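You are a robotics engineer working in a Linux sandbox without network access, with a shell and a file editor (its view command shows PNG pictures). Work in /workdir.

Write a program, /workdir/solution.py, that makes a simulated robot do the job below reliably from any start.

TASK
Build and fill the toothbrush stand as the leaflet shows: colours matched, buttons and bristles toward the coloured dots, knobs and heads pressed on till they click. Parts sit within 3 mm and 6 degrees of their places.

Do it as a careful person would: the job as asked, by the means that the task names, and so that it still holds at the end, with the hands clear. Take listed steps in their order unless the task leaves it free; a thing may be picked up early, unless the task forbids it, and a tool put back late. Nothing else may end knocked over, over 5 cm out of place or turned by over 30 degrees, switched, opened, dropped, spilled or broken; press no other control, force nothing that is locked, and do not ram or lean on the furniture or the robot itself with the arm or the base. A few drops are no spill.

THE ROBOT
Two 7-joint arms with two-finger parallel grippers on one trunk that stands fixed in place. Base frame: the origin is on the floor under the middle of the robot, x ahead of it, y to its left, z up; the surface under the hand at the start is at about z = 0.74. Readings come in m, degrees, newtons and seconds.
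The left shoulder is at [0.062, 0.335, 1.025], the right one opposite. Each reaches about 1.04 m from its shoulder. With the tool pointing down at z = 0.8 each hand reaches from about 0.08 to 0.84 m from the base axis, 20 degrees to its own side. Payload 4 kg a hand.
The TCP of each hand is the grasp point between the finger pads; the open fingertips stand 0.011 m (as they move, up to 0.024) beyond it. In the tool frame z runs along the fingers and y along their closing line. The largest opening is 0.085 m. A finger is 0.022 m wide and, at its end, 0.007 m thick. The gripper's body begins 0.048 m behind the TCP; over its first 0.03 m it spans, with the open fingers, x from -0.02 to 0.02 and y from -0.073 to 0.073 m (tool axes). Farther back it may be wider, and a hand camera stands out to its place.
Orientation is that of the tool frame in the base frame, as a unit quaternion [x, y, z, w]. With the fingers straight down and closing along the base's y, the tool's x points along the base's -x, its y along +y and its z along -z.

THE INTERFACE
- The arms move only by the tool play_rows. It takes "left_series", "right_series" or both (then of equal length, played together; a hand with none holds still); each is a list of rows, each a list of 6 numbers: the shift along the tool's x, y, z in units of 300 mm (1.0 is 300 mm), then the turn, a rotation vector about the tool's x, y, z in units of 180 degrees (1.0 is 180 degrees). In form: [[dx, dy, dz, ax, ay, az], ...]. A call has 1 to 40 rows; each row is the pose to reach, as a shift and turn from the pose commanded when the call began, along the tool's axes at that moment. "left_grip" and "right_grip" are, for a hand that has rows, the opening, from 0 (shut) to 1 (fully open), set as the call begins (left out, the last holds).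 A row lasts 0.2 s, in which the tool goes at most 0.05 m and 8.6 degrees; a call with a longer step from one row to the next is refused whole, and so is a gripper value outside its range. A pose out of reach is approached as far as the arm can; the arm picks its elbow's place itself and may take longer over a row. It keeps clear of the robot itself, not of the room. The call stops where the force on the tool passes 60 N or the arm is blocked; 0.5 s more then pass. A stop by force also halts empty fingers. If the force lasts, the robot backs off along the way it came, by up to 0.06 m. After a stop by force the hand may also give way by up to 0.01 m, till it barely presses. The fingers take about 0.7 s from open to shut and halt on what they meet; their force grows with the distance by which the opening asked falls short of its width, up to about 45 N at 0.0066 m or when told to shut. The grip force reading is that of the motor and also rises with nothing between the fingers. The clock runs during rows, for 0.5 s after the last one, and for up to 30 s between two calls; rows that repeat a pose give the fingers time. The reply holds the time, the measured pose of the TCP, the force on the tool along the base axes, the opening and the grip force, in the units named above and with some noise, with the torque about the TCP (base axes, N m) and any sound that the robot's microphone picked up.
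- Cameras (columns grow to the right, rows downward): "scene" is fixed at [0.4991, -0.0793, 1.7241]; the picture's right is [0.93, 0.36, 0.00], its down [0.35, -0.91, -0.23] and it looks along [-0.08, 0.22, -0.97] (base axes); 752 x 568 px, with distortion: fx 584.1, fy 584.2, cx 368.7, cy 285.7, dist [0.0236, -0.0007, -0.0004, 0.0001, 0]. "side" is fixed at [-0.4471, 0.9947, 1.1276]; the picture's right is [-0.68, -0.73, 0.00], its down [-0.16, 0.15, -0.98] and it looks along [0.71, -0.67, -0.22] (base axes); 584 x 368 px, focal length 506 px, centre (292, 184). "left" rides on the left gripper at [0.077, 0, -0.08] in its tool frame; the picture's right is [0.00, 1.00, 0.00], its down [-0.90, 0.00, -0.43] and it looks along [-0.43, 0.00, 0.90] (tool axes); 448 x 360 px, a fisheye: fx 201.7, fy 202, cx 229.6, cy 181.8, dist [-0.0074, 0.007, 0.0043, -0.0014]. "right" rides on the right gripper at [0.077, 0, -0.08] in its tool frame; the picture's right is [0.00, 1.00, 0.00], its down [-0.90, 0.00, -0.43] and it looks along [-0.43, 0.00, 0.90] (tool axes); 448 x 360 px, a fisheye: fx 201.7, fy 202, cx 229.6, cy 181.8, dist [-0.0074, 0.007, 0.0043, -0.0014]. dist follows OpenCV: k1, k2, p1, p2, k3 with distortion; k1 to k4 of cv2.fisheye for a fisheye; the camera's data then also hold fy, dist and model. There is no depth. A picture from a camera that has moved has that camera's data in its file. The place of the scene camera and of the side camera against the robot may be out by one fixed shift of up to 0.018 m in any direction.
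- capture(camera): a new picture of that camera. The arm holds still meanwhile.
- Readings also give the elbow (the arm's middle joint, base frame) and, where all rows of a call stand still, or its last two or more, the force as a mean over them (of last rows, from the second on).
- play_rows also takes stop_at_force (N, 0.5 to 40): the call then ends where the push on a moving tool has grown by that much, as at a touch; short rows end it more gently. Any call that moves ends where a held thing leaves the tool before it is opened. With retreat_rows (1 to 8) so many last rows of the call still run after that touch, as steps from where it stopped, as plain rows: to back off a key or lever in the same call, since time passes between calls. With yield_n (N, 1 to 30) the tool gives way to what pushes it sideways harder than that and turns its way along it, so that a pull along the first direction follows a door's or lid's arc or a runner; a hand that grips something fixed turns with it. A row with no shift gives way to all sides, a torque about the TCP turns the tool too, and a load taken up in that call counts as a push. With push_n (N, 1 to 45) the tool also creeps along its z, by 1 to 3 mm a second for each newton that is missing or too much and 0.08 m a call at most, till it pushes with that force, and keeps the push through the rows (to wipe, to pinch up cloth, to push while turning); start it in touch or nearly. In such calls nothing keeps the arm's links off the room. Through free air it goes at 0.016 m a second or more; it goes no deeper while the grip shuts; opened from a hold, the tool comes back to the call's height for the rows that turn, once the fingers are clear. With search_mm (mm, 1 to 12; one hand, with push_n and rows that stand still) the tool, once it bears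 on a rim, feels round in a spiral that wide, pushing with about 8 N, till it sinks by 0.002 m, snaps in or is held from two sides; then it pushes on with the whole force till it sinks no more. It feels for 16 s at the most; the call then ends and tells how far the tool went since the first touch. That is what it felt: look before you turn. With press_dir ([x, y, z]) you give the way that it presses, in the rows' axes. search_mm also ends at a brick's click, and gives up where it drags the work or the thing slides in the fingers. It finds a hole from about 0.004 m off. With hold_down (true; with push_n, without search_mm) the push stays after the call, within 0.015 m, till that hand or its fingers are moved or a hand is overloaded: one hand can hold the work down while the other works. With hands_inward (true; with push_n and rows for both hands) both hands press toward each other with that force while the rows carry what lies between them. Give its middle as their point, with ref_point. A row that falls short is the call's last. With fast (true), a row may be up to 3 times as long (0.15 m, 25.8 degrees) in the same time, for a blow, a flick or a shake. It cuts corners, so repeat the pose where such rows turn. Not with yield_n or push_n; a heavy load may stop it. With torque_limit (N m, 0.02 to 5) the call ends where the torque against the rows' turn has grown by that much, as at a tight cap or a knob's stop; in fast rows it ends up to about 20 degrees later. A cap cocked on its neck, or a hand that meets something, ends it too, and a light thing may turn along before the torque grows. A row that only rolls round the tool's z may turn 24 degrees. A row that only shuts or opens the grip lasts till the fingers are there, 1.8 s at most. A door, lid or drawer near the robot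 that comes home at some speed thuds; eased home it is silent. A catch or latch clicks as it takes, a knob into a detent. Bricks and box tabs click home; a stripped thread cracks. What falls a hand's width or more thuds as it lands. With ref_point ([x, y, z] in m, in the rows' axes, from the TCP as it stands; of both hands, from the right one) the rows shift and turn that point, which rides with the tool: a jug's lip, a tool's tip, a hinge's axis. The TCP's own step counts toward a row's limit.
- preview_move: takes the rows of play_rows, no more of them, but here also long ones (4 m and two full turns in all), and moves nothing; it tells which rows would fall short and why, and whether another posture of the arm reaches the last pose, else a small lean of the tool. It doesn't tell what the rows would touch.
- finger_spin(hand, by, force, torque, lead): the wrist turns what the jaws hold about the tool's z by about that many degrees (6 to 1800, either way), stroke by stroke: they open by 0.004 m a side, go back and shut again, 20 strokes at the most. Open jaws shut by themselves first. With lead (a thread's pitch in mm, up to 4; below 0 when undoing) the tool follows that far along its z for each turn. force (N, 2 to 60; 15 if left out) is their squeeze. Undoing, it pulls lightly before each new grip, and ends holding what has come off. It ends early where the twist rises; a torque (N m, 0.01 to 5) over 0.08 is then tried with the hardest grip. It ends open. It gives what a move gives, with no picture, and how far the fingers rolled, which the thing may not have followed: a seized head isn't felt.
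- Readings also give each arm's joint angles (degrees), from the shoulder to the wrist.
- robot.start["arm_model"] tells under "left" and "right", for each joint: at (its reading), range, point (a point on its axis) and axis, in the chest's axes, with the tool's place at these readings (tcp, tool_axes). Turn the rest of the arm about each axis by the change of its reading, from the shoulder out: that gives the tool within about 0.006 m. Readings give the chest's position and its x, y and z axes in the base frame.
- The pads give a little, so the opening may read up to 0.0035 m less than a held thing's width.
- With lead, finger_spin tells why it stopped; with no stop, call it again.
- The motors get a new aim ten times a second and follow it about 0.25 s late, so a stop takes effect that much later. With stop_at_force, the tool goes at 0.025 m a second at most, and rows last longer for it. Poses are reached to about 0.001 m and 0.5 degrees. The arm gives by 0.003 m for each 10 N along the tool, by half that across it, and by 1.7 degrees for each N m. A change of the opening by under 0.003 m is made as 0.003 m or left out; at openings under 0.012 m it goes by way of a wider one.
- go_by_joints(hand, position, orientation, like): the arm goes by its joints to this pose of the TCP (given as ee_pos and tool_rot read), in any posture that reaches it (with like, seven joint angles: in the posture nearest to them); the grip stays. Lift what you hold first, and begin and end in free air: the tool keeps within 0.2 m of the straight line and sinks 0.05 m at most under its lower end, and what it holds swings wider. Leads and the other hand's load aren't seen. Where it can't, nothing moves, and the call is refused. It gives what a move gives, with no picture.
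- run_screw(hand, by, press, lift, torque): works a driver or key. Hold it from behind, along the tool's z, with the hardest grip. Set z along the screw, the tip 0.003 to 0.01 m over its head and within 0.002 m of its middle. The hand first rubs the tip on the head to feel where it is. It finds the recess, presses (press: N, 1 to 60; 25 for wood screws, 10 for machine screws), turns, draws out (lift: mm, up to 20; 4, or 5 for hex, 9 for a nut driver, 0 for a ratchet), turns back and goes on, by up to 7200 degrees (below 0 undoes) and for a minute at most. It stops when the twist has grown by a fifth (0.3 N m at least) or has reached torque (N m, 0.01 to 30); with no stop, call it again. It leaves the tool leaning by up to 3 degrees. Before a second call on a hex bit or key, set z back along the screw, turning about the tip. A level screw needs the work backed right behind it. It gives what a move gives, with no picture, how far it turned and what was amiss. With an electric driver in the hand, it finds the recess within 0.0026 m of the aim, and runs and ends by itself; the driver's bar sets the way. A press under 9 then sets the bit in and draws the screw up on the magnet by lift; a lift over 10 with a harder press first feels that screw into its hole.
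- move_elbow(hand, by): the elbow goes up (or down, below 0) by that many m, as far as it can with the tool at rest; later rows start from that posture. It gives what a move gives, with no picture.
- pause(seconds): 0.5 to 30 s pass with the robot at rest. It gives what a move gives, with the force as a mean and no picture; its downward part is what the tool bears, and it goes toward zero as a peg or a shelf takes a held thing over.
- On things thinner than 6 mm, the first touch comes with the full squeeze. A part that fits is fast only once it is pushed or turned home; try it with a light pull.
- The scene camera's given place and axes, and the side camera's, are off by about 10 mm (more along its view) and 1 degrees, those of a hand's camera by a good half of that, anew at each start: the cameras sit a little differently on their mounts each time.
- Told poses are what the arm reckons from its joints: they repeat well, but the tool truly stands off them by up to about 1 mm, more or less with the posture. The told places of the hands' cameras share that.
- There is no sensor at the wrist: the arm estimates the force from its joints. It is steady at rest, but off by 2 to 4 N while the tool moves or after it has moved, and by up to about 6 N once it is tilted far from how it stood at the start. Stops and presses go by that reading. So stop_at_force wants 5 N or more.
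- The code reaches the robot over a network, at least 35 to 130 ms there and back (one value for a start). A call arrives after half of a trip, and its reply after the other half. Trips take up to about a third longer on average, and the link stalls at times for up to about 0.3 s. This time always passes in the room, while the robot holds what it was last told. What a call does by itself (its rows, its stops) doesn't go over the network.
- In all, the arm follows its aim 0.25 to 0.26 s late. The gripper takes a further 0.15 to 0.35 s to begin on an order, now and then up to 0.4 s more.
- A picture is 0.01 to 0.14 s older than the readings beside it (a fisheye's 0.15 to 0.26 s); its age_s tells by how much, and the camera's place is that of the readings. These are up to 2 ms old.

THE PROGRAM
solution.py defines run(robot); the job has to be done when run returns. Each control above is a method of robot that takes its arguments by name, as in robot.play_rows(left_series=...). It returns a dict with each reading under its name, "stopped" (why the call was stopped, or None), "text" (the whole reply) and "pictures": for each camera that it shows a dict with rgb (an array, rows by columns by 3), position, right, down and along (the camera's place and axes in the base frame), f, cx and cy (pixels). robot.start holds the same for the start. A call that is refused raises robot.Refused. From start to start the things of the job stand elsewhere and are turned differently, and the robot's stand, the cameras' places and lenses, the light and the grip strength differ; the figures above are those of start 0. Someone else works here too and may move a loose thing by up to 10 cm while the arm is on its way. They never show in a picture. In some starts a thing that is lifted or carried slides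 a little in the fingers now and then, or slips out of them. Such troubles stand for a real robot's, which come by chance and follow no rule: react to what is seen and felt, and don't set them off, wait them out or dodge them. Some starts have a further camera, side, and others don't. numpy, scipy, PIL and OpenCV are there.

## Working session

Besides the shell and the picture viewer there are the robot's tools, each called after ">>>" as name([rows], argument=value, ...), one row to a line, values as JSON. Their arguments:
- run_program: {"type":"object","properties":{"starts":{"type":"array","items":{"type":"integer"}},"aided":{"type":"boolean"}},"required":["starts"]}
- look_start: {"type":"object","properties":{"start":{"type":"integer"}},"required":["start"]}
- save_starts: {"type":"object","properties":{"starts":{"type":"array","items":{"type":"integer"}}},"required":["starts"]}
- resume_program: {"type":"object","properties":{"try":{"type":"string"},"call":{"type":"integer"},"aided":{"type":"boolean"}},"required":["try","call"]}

Start 0 reads:
clock: 0.0
left_ee_pos: [0.556, 0.4141, 0.9975]
left_tool_rot: [0.0, 1.0, 0.0, 0.0]
left_wrist_force: [0.0, 0.0, 0.0]
left_wrist_torque: [0.0, 0.0, 0.0]
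left_width: 0.0853
left_grasp_force: 0.0
left_joint angles: [23.6, 37.6, 61.0, 79.1, -32.6, 81.9, -143.4]
left_elbow: [0.303, 0.234, 1.355]
right_ee_pos: [0.3759, -0.0167, 1.0066]
right_tool_rot: [0.001, 1.0, 0.0, -0.001]
right_wrist_force: [0.0, 0.0, 0.0]
right_wrist_torque: [0.0, 0.0, 0.0]
right_width: 0.0853
right_grasp_force: 0.0
right_joint angles: [43.1, 20.7, -2.0, 88.3, 0.7, 71.1, 134.7]
right_elbow: [0.172, -0.2319, 1.418]
chest position: [0.0001, -0.0002, 1.0247]
chest axes: [[1.0, 0.0004, 0.0], [-0.0004, 1.0, 0.0], [0.0, 0.0, 1.0]]
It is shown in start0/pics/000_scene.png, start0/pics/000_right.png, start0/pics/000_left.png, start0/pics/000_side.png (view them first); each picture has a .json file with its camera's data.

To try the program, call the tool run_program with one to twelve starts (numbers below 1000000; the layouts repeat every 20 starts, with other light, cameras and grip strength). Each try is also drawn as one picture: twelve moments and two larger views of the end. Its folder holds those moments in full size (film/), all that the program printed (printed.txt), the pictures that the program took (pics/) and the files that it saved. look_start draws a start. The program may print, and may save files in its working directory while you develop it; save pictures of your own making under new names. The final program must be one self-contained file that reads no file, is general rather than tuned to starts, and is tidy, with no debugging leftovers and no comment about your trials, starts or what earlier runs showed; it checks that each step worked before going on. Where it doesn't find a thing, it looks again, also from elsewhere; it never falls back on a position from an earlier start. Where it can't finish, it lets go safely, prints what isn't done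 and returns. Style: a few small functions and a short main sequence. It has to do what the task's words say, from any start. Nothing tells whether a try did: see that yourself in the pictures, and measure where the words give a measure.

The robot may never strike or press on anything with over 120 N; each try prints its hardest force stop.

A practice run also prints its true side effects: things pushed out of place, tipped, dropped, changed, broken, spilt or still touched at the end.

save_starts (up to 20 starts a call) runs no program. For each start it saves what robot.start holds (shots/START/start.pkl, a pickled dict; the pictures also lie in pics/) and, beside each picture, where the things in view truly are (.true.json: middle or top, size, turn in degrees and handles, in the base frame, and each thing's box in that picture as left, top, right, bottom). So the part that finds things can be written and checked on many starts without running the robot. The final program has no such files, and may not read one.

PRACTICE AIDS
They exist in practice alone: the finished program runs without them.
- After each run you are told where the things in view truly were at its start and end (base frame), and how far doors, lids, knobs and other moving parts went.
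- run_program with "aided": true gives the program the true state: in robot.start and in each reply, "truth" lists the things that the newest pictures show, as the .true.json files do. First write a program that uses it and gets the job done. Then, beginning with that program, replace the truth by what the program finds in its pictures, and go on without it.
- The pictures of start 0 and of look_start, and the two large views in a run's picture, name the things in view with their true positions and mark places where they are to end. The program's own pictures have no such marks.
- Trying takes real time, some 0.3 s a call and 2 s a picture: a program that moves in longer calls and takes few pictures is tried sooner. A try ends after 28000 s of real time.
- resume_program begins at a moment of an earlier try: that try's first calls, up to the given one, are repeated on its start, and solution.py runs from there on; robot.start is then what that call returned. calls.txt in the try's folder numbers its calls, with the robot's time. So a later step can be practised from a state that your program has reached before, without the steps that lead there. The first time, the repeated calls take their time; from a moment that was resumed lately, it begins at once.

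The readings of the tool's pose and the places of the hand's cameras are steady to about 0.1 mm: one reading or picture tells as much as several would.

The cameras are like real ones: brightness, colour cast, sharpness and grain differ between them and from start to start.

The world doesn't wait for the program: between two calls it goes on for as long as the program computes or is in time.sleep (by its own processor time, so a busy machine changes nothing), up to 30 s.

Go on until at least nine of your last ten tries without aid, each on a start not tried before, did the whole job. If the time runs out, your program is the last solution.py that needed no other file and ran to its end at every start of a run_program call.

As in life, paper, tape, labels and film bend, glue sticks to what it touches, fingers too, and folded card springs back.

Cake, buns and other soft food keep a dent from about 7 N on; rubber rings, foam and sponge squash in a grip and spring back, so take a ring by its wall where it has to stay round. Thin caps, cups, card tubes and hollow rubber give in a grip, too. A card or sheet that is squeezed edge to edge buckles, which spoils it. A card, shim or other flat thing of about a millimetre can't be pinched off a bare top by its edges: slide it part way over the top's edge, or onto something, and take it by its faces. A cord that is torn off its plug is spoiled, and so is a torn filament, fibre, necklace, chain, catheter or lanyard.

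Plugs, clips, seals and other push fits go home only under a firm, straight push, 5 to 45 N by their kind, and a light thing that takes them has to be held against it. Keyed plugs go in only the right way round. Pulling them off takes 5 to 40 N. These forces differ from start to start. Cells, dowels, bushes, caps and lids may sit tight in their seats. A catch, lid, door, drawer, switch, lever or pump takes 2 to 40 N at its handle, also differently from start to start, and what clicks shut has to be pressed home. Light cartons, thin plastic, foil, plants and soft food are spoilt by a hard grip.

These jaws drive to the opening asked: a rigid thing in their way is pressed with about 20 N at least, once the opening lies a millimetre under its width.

```bash
cd /workdir; ls -laR . | head -50; cat start0/pics/*.json; nproc; free -g
```

```text
.:
total 16
drwxr-xr-x  4 agent agent 4096 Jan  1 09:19 .
drwxr-xr-x 22 root  root  4096 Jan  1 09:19 ..
drwxr-xr-x  2 agent agent 4096 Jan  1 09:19 pics
drwxr-xr-x  3 agent agent 4096 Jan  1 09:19 start0

./pics:
total 8
drwxr-xr-x 2 agent agent 4096 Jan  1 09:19 .
drwxr-xr-x 4 agent agent 4096 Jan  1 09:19 ..

./start0:
total 12
drwxr-xr-x 3 agent agent 4096 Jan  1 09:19 .
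drwxr-xr-x 4 agent agent 4096 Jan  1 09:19 ..
drwxr-xr-x 2 agent agent 4096 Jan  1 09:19 pics

./start0/pics:
total 1400
drwxr-xr-x 2 agent agent   4096 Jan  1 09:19 .
drwxr-xr-x 3 agent agent   4096 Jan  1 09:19 ..
-rw-r--r-- 1 agent agent    269 Jan  1  1970 000_left.json
-rw-r--r-- 1 agent agent 220877 Jan  1  1970 000_left.png
-rw-r--r-- 1 agent agent    272 Jan  1  1970 000_right.json
-rw-r--r-- 1 agent agent 259142 Jan  1  1970 000_right.png
-rw-r--r-- 1 agent agent    276 Jan  1  1970 000_scene.json
-rw-r--r-- 1 agent agent 580829 Jan  1  1970 000_scene.png
-rw-r--r-- 1 agent agent    199 Jan  1  1970 000_side.json
-rw-r--r-- 1 agent agent 342743 Jan  1  1970 000_side.png
{"position": [0.4796, 0.4138, 1.0771], "right": [0.0001, 1.0, -0.0003], "down": [0.9028, 0.0, 0.4301], "along": [0.4301, -0.0003, -0.9028], "f": 201.7, "cx": 229.6, "cy": 181.8, "fy": 202.0, "dist": [-0.0074, 0.007, 0.0043, -0.0014], "model": "fisheye", "age_s": 0.213}{"position": [0.2991, -0.0167, 1.0865], "right": [0.0019, 1.0, -0.0008], "down": [0.904, -0.0014, 0.4276], "along": [0.4276, -0.0016, -0.904], "f": 201.7, "cx": 229.6, "cy": 181.8, "fy": 202.0, "dist": [-0.0074, 0.007, 0.0043, -0.0014], "model": "fisheye", "age_s": 0.208}{"position": [0.4991, -0.0793, 1.7241], "right": [0.934, 0.3573, 0.0], "down": [0.3474, -0.9081, -0.2339], "along": [-0.0836, 0.2185, -0.9723], "f": 584.1, "cx": 368.7, "cy": 285.7, "fy": 584.2, "dist": [0.0236, -0.0007, -0.0004, 0.0001, 0], "model": "radial", "age_s": 0.127}{"position": [-0.4471, 0.9947, 1.1276], "right": [-0.6848, -0.7288, 0.0], "down": [-0.1613, 0.1515, -0.9752], "along": [0.7107, -0.6678, -0.2213], "f": 505.5, "cx": 292.0, "cy": 184.0, "age_s": 0.07}2
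               total        used        free      shared  buff/cache   available
Mem:               3           0           3           0           0           3
Swap:              0           0           0
```

View /workdir/start0/pics/000_scene.png

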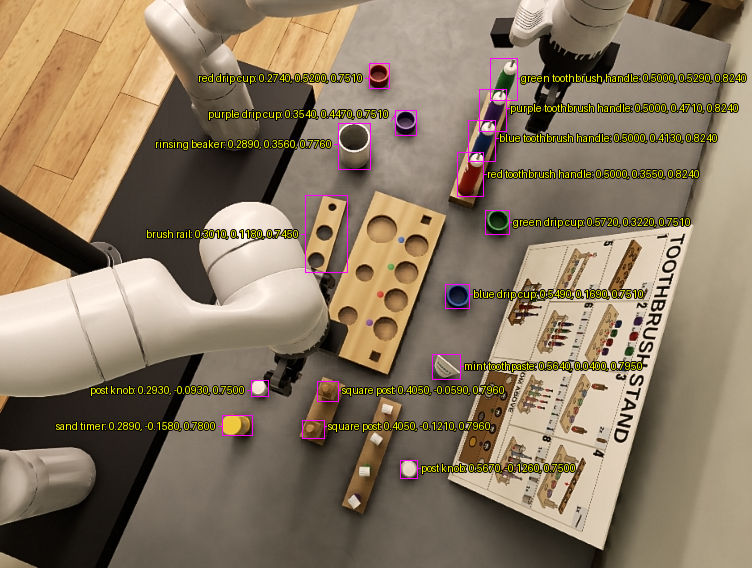

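View /workdir/start0/pics/000_right.png

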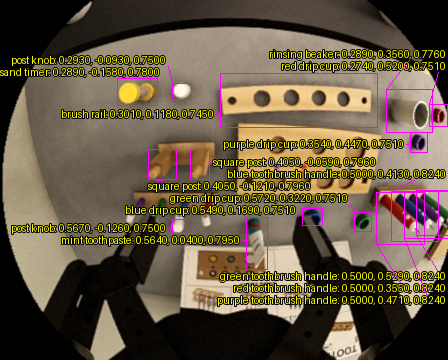

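View /workdir/start0/pics/000_left.png

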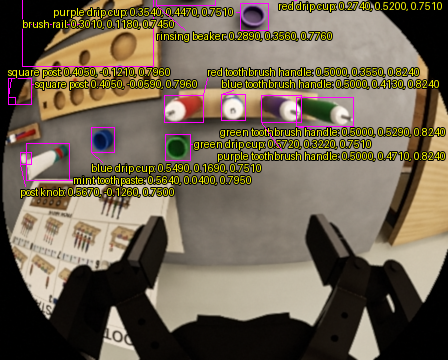

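View /workdir/start0/pics/000_side.png

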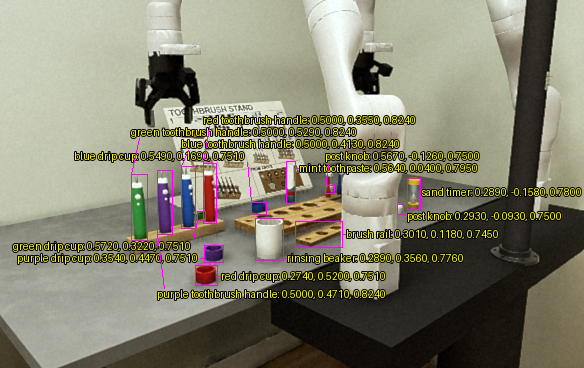

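>>> save_starts(starts=[0,1,2,3,4,5,6,7,8,9,10,11,12,13,14,15,16,17,18,19])

```text
shots/0: start.pkl, pics/000_scene.true.json, pics/000_right.true.json, pics/000_left.true.json, pics/000_side.true.json
shots/1: start.pkl, pics/000_scene.true.json, pics/000_right.true.json, pics/000_left.true.json, pics/000_side.true.json
shots/2: start.pkl, pics/000_scene.true.json, pics/000_right.true.json, pics/000_left.true.json, pics/000_side.true.json
shots/3: start.pkl, pics/000_scene.true.json, pics/000_right.true.json, pics/000_left.true.json, pics/000_side.true.json
shots/4: start.pkl, pics/000_scene.true.json, pics/000_right.true.json, pics/000_left.true.json, pics/000_side.true.json
shots/5: start.pkl, pics/000_scene.true.json, pics/000_right.true.json, pics/000_left.true.json, pics/000_side.true.json
shots/6: start.pkl, pics/000_scene.true.json, pics/000_right.true.json, pics/000_left.true.json, pics/000_side.true.json
shots/7: start.pkl, pics/000_scene.true.json, pics/000_right.true.json, pics/000_left.true.json, pics/000_side.true.json
shots/8: start.pkl, pics/000_scene.true.json, pics/000_right.true.json, pics/000_left.true.json, pics/000_side.true.json
shots/9: start.pkl, pics/000_scene.true.json, pics/000_right.true.json, pics/000_left.true.json, pics/000_side.true.json
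shots/10: start.pkl, pics/000_scene.true.json, pics/000_right.true.json, pics/000_left.true.json, pics/000_side.true.json
shots/11: start.pkl, pics/000_scene.true.json, pics/000_right.true.json, pics/000_left.true.json, pics/000_side.true.json
shots/12: start.pkl, pics/000_scene.true.json, pics/000_right.true.json, pics/000_left.true.json, pics/000_side.true.json
shots/13: start.pkl, pics/000_scene.true.json, pics/000_right.true.json, pics/000_left.true.json, pics/000_side.true.json
shots/14: start.pkl, pics/000_scene.true.json, pics/000_right.true.json, pics/000_left.true.json, pics/000_side.true.json
shots/15: start.pkl, pics/000_scene.true.json, pics/000_right.true.json, pics/000_left.true.json, pics/000_side.true.json
shots/16: start.pkl, pics/000_scene.true.json, pics/000_right.true.json, pics/000_left.true.json, pics/000_side.true.json
shots/17: start.pkl, pics/000_scene.true.json, pics/000_right.true.json, pics/000_left.true.json, pics/000_side.true.json
shots/18: start.pkl, pics/000_scene.true.json, pics/000_right.true.json, pics/000_left.true.json, pics/000_side.true.json
shots/19: start.pkl, pics/000_scene.true.json, pics/000_right.true.json, pics/000_left.true.json, pics/000_side.true.json
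```

```bash
cd /workdir; ls shots/0/pics; cat shots/0/pics/000_scene.true.json; python3 -c "
import pickle
d=pickle.load(open('shots/0/start.pkl','rb'))
for k,v in d.items():
    if k=='pictures':
        for c,p in v.items():
            print(c,{a:(b if a!='rgb' else b.shape) for a,b in p.items()})
    else: print(k,repr(v))
"; python3 -V; python3 -c "import cv2,scipy,numpy;print(cv2.__version__,scipy.__version__,numpy.__version__)"; pip list 2>/dev/null
```

```text
000_left.json
000_left.png
000_left.true.json
000_right.json
000_right.png
000_right.true.json
000_scene.json
000_scene.png
000_scene.true.json
000_side.json
000_side.png
000_side.true.json
{"time_s": 0.0, "things": [{"name": "square post", "centre": [0.405, -0.059, 0.796], "size": [0.022, 0.022, 0.104], "yaw": -90.0, "tilt": 0, "foot_top_z": [0.744, 0.848], "box": [317, 381, 338, 401]}, {"name": "square post", "centre": [0.405, -0.121, 0.796], "size": [0.022, 0.022, 0.104], "yaw": -90.0, "tilt": 0, "foot_top_z": [0.744, 0.848], "box": [302, 420, 324, 438]}, {"name": "brush rail", "centre": [0.301, 0.118, 0.745], "size": [0.29, 0.044, 0.01], "yaw": -85.0, "tilt": 0, "foot_top_z": [0.74, 0.75], "box": [305, 195, 347, 272]}, {"name": "blue drip cup", "centre": [0.549, 0.169, 0.751], "size": [0.038, 0.038, 0.022], "yaw": 57.0, "tilt": 0, "foot_top_z": [0.74, 0.762], "box": [445, 284, 469, 308]}, {"name": "blue toothbrush handle", "centre": [0.5, 0.413, 0.824], "size": [0.026, 0.026, 0.159], "yaw": -78.0, "tilt": 0, "foot_top_z": [0.744, 0.903], "box": [468, 120, 495, 161]}, {"name": "green drip cup", "centre": [0.572, 0.322, 0.751], "size": [0.038, 0.038, 0.022], "yaw": -92.0, "tilt": 0, "foot_top_z": [0.74, 0.762], "box": [485, 210, 509, 234]}, {"name": "green toothbrush handle", "centre": [0.5, 0.529, 0.824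], "size": [0.026, 0.026, 0.159], "yaw": -115.0, "tilt": 0, "foot_top_z": [0.744, 0.903], "box": [490, 58, 517, 100]}, {"name": "red drip cup", "centre": [0.274, 0.52, 0.751], "size": [0.038, 0.038, 0.022], "yaw": -83.0, "tilt": 0, "foot_top_z": [0.74, 0.762], "box": [369, 63, 389, 88]}, {"name": "red toothbrush handle", "centre": [0.5, 0.355, 0.824], "size": [0.026, 0.026, 0.159], "yaw": -60.0, "tilt": 0, "foot_top_z": [0.744, 0.903], "box": [457, 152, 483, 196]}, {"name": "purple drip cup", "centre": [0.354, 0.447, 0.751], "size": [0.038, 0.038, 0.022], "yaw": 120.0, "tilt": 0, "foot_top_z": [0.74, 0.762], "box": [395, 110, 416, 135]}, {"name": "purple toothbrush handle", "centre": [0.5, 0.471, 0.824], "size": [0.026, 0.026, 0.159], "yaw": -98.0, "tilt": 0, "foot_top_z": [0.744, 0.903], "box": [479, 89, 506, 131]}, {"name": "rinsing beaker", "centre": [0.289, 0.356, 0.776], "size": [0.055, 0.055, 0.072], "yaw": 15.0, "tilt": 0, "foot_top_z": [0.74, 0.812], "box": [338, 123, 370, 169]}, {"name": "mint toothpaste", "centre": [0.564, 0.04, 0.795], "size": [0.04, 0.028, 0.11], "yaw": -20.0, "tilt": 0, "foot_top_z": [0.74, 0.85], "box": [432, 354, 460, 379]}, {"name": "sand timer", "centre": [0.289, -0.158, 0.78], "size": [0.03, 0.03, 0.08], "yaw": 139.0, "tilt": 0, "foot_top_z": [0.74, 0.82], "box": [222, 415, 252, 435]}, {"name": "post knob", "centre": [0.567, -0.126, 0.75], "size": [0.026, 0.026, 0.021], "yaw": -75.0, "tilt": 0, "foot_top_z": [0.74, 0.761], "box": [400, 460, 417, 478]}, {"name": "post knob", "centre": [0.293, -0.093, 0.75], "size": [0.026, 0.026, 0.021], "yaw": 110.0, "tilt": 0, "foot_top_z": [0.74, 0.761], "box": [251, 380, 268, 396]}]}stopped None
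text 'clock: 0.0\nleft_ee_pos: [0.556, 0.4141, 0.9975]\nleft_tool_rot: [0.0, 1.0, 0.0, 0.0]\nleft_wrist_force: [0.0, 0.0, 0.0]\nleft_wrist_torque: [0.0, 0.0, 0.0]\nleft_width: 0.0853\nleft_grasp_force: 0.0\nleft_joint angles: [23.6, 37.6, 61.0, 79.1, -32.6, 81.9, -143.4]\nleft_elbow: [0.303, 0.234, 1.355]\nright_ee_pos: [0.3759, -0.0167, 1.0066]\nright_tool_rot: [0.001, 1.0, 0.0, -0.001]\nright_wrist_force: [0.0, 0.0, 0.0]\nright_wrist_torque: [0.0, 0.0, 0.0]\nright_width: 0.0853\nright_grasp_force: 0.0\nright_joint angles: [43.1, 20.7, -2.0, 88.3, 0.7, 71.1, 134.7]\nright_elbow: [0.172, -0.2319, 1.418]\nchest position: [0.0001, -0.0002, 1.0247]\nchest axes: [[1.0, 0.0004, 0.0], [-0.0004, 1.0, 0.0], [0.0, 0.0, 1.0]]'
clock 0.0
left_ee_pos [0.556, 0.4141, 0.9975]
left_tool_rot [0.0, 1.0, 0.0, 0.0]
left_wrist_force [0.0, 0.0, 0.0]
left_wrist_torque [0.0, 0.0, 0.0]
left_width 0.0853
left_grasp_force 0.0
left_joint angles [23.6, 37.6, 61.0, 79.1, -32.6, 81.9, -143.4]
left_elbow [0.303, 0.234, 1.355]
right_ee_pos [0.3759, -0.0167, 1.0066]
right_tool_rot [0.001, 1.0, 0.0, -0.001]
right_wrist_force [0.0, 0.0, 0.0]
right_wrist_torque [0.0, 0.0, 0.0]
right_width 0.0853
right_grasp_force 0.0
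right_joint angles [43.1, 20.7, -2.0, 88.3, 0.7, 71.1, 134.7]
right_elbow [0.172, -0.2319, 1.418]
chest position [0.0001, -0.0002, 1.0247]
chest axes [[1.0, 0.0004, 0.0], [-0.0004, 1.0, 0.0], [0.0, 0.0, 1.0]]
scene {'position': array([ 0.4991, -0.0793,  1.7241]), 'right': array([0.934 , 0.3573, 0.    ]), 'down': array([ 0.3474, -0.9081, -0.2339]), 'along': array([-0.0836,  0.2185, -0.9723]), 'f': 584.1, 'cx': 368.7, 'cy': 285.7, 'fy': 584.2, 'dist': array([ 0.0236, -0.0007, -0.0004,  0.0001,  0.    ]), 'model': 'radial', 'age_s': 0.127, 'rgb': (568, 752, 3)}
right {'position': array([ 0.2991, -0.0167,  1.0865]), 'right': array([ 1.9e-03,  1.0e+00, -8.0e-04]), 'down': array([ 0.904 , -0.0014,  0.4276]), 'along': array([ 0.4276, -0.0016, -0.904 ]), 'f': 201.7, 'cx': 229.6, 'cy': 181.8, 'fy': 202.0, 'dist': array([-0.0074,  0.007 ,  0.0043, -0.0014]), 'model': 'fisheye', 'age_s': 0.208, 'rgb': (360, 448, 3)}
left {'position': array([0.4796, 0.4138, 1.0771]), 'right': array([ 1.e-04,  1.e+00, -3.e-04]), 'down': array([0.9028, 0.    , 0.4301]), 'along': array([ 4.301e-01, -3.000e-04, -9.028e-01]), 'f': 201.7, 'cx': 229.6, 'cy': 181.8, 'fy': 202.0, 'dist': array([-0.0074,  0.007 ,  0.0043, -0.0014]), 'model': 'fisheye', 'age_s': 0.213, 'rgb': (360, 448, 3)}
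side {'position': array([-0.4471,  0.9947,  1.1276]), 'right': array([-0.6848, -0.7288,  0.    ]), 'down': array([-0.1613,  0.1515, -0.9752]), 'along': array([ 0.7107, -0.6678, -0.2213]), 'f': 505.5, 'cx': 292.0, 'cy': 184.0, 'age_s': 0.07, 'rgb': (368, 584, 3)}
arm_model {'left': {'at': [23.57, 37.63, 60.97, 79.05, -32.64, 81.9, -143.44], 'range': [[-175.0, 175.0], [-126.0, 126.0], [-175.0, 175.0], [2.0, 145.0], [-175.0, 175.0], [-117.0, 117.0], [-175.0, 175.0]], 'point': [[0.06, 0.33, -0.1284], [0.0622, 0.3349, 0.0], [0.1824, 0.2894, 0.1666], [0.303, 0.2334, 0.3298], [0.4716, 0.3517, 0.2971], [0.5559, 0.414, 0.2822], [0.5561, 0.4139, 0.1148]], 'axis': [[0.0, 0.0, -1.0], [0.3999, 0.9166, 0.0], [0.5597, -0.2442, 0.7919], [-0.4406, 0.7216, 0.5339], [0.7953, 0.5896, -0.1405], [-0.5956, 0.8033, -0.0002], [0.0004, 0.0001, -1.0]], 'slides': [False, False, False, False, False, False, False], 'tcp': [0.5562, 0.4139, -0.0273], 'tool_axes': [[-1.0, 0.0001, -0.0004], [0.0001, 1.0, 0.0001], [0.0004, 0.0001, -1.0]]}, 'right': {'at': [43.1, 20.69, -2.03, 88.33, 0.66, 71.08, 134.66], 'range': [[-175.0, 175.0], [-126.0, 126.0], [-175.0, 175.0], [2.0, 145.0], [-175.0, 175.0], [-117.0, 117.0], [-175.0, 175.0]], 'point': [[0.06, -0.33, -0.1284], [0.0637, -0.3339, 0.0], [0.1223, -0.2878, 0.1968], [0.1721, -0.2325, 0.3937], [0.3063, -0.088, 0.3259], [0.3767, -0.0168, 0.2914], [0.3762, -0.0167, 0.1239]], 'axis': [[0.0, 0.0, 1.0], [-0.6833, 0.7302, 0.0], [-0.258, -0.2414, -0.9355], [-0.707, 0.7071, 0.0125], [-0.6657, -0.6714, 0.3257], [-0.7097, 0.7045, 0.0016], [0.0023, 0.0001, 1.0]], 'slides': [False, False, False, False, False, False, False], 'tcp': [0.3759, -0.0167, -0.0181], 'tool_axes': [[-1.0, 0.0023, 0.0023], [0.0023, 1.0, -0.0001], [-0.0023, -0.0001, -1.0]]}}
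Python 3.13.15
4.12.0 1.16.1 2.3.5
```

View /workdir/shots/0/pics/000_scene.png

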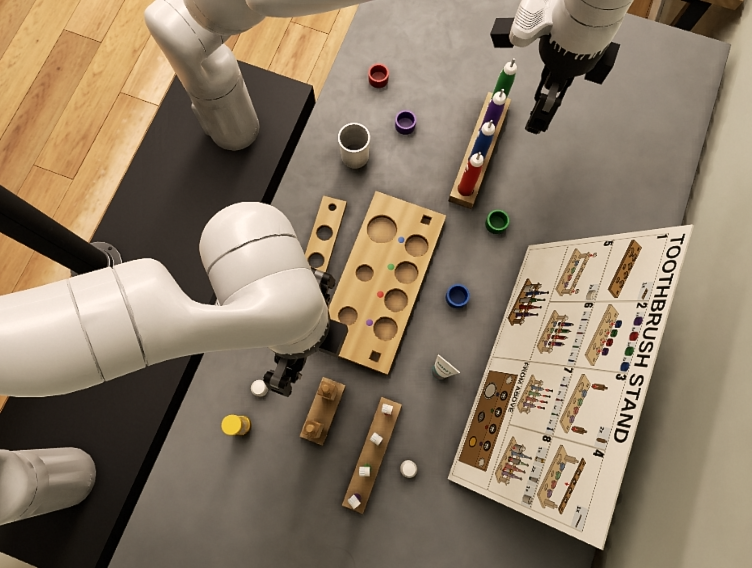

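```bash
cd /workdir; mkdir -p v; python3 -c "
import cv2,numpy as np
for g in range(5):
    ims=[cv2.imread(f'shots/{g*4+i}/pics/000_scene.png') for i in range(4)]
    print([i.shape for i in ims])
    ims=[cv2.resize(i,(752,568)) for i in ims]
    cv2.imwrite(f'v/m{g}.png',np.vstack([np.hstack(ims[:2]),np.hstack(ims[2:])]))
"
```

```text
[(568, 752, 3), (568, 752, 3), (568, 752, 3), (568, 752, 3)]
[(568, 752, 3), (568, 752, 3), (568, 752, 3), (568, 752, 3)]
[(568, 752, 3), (568, 752, 3), (568, 752, 3), (568, 752, 3)]
[(568, 752, 3), (568, 752, 3), (568, 752, 3), (568, 752, 3)]
[(568, 752, 3), (568, 752, 3), (568, 752, 3), (568, 752, 3)]
```

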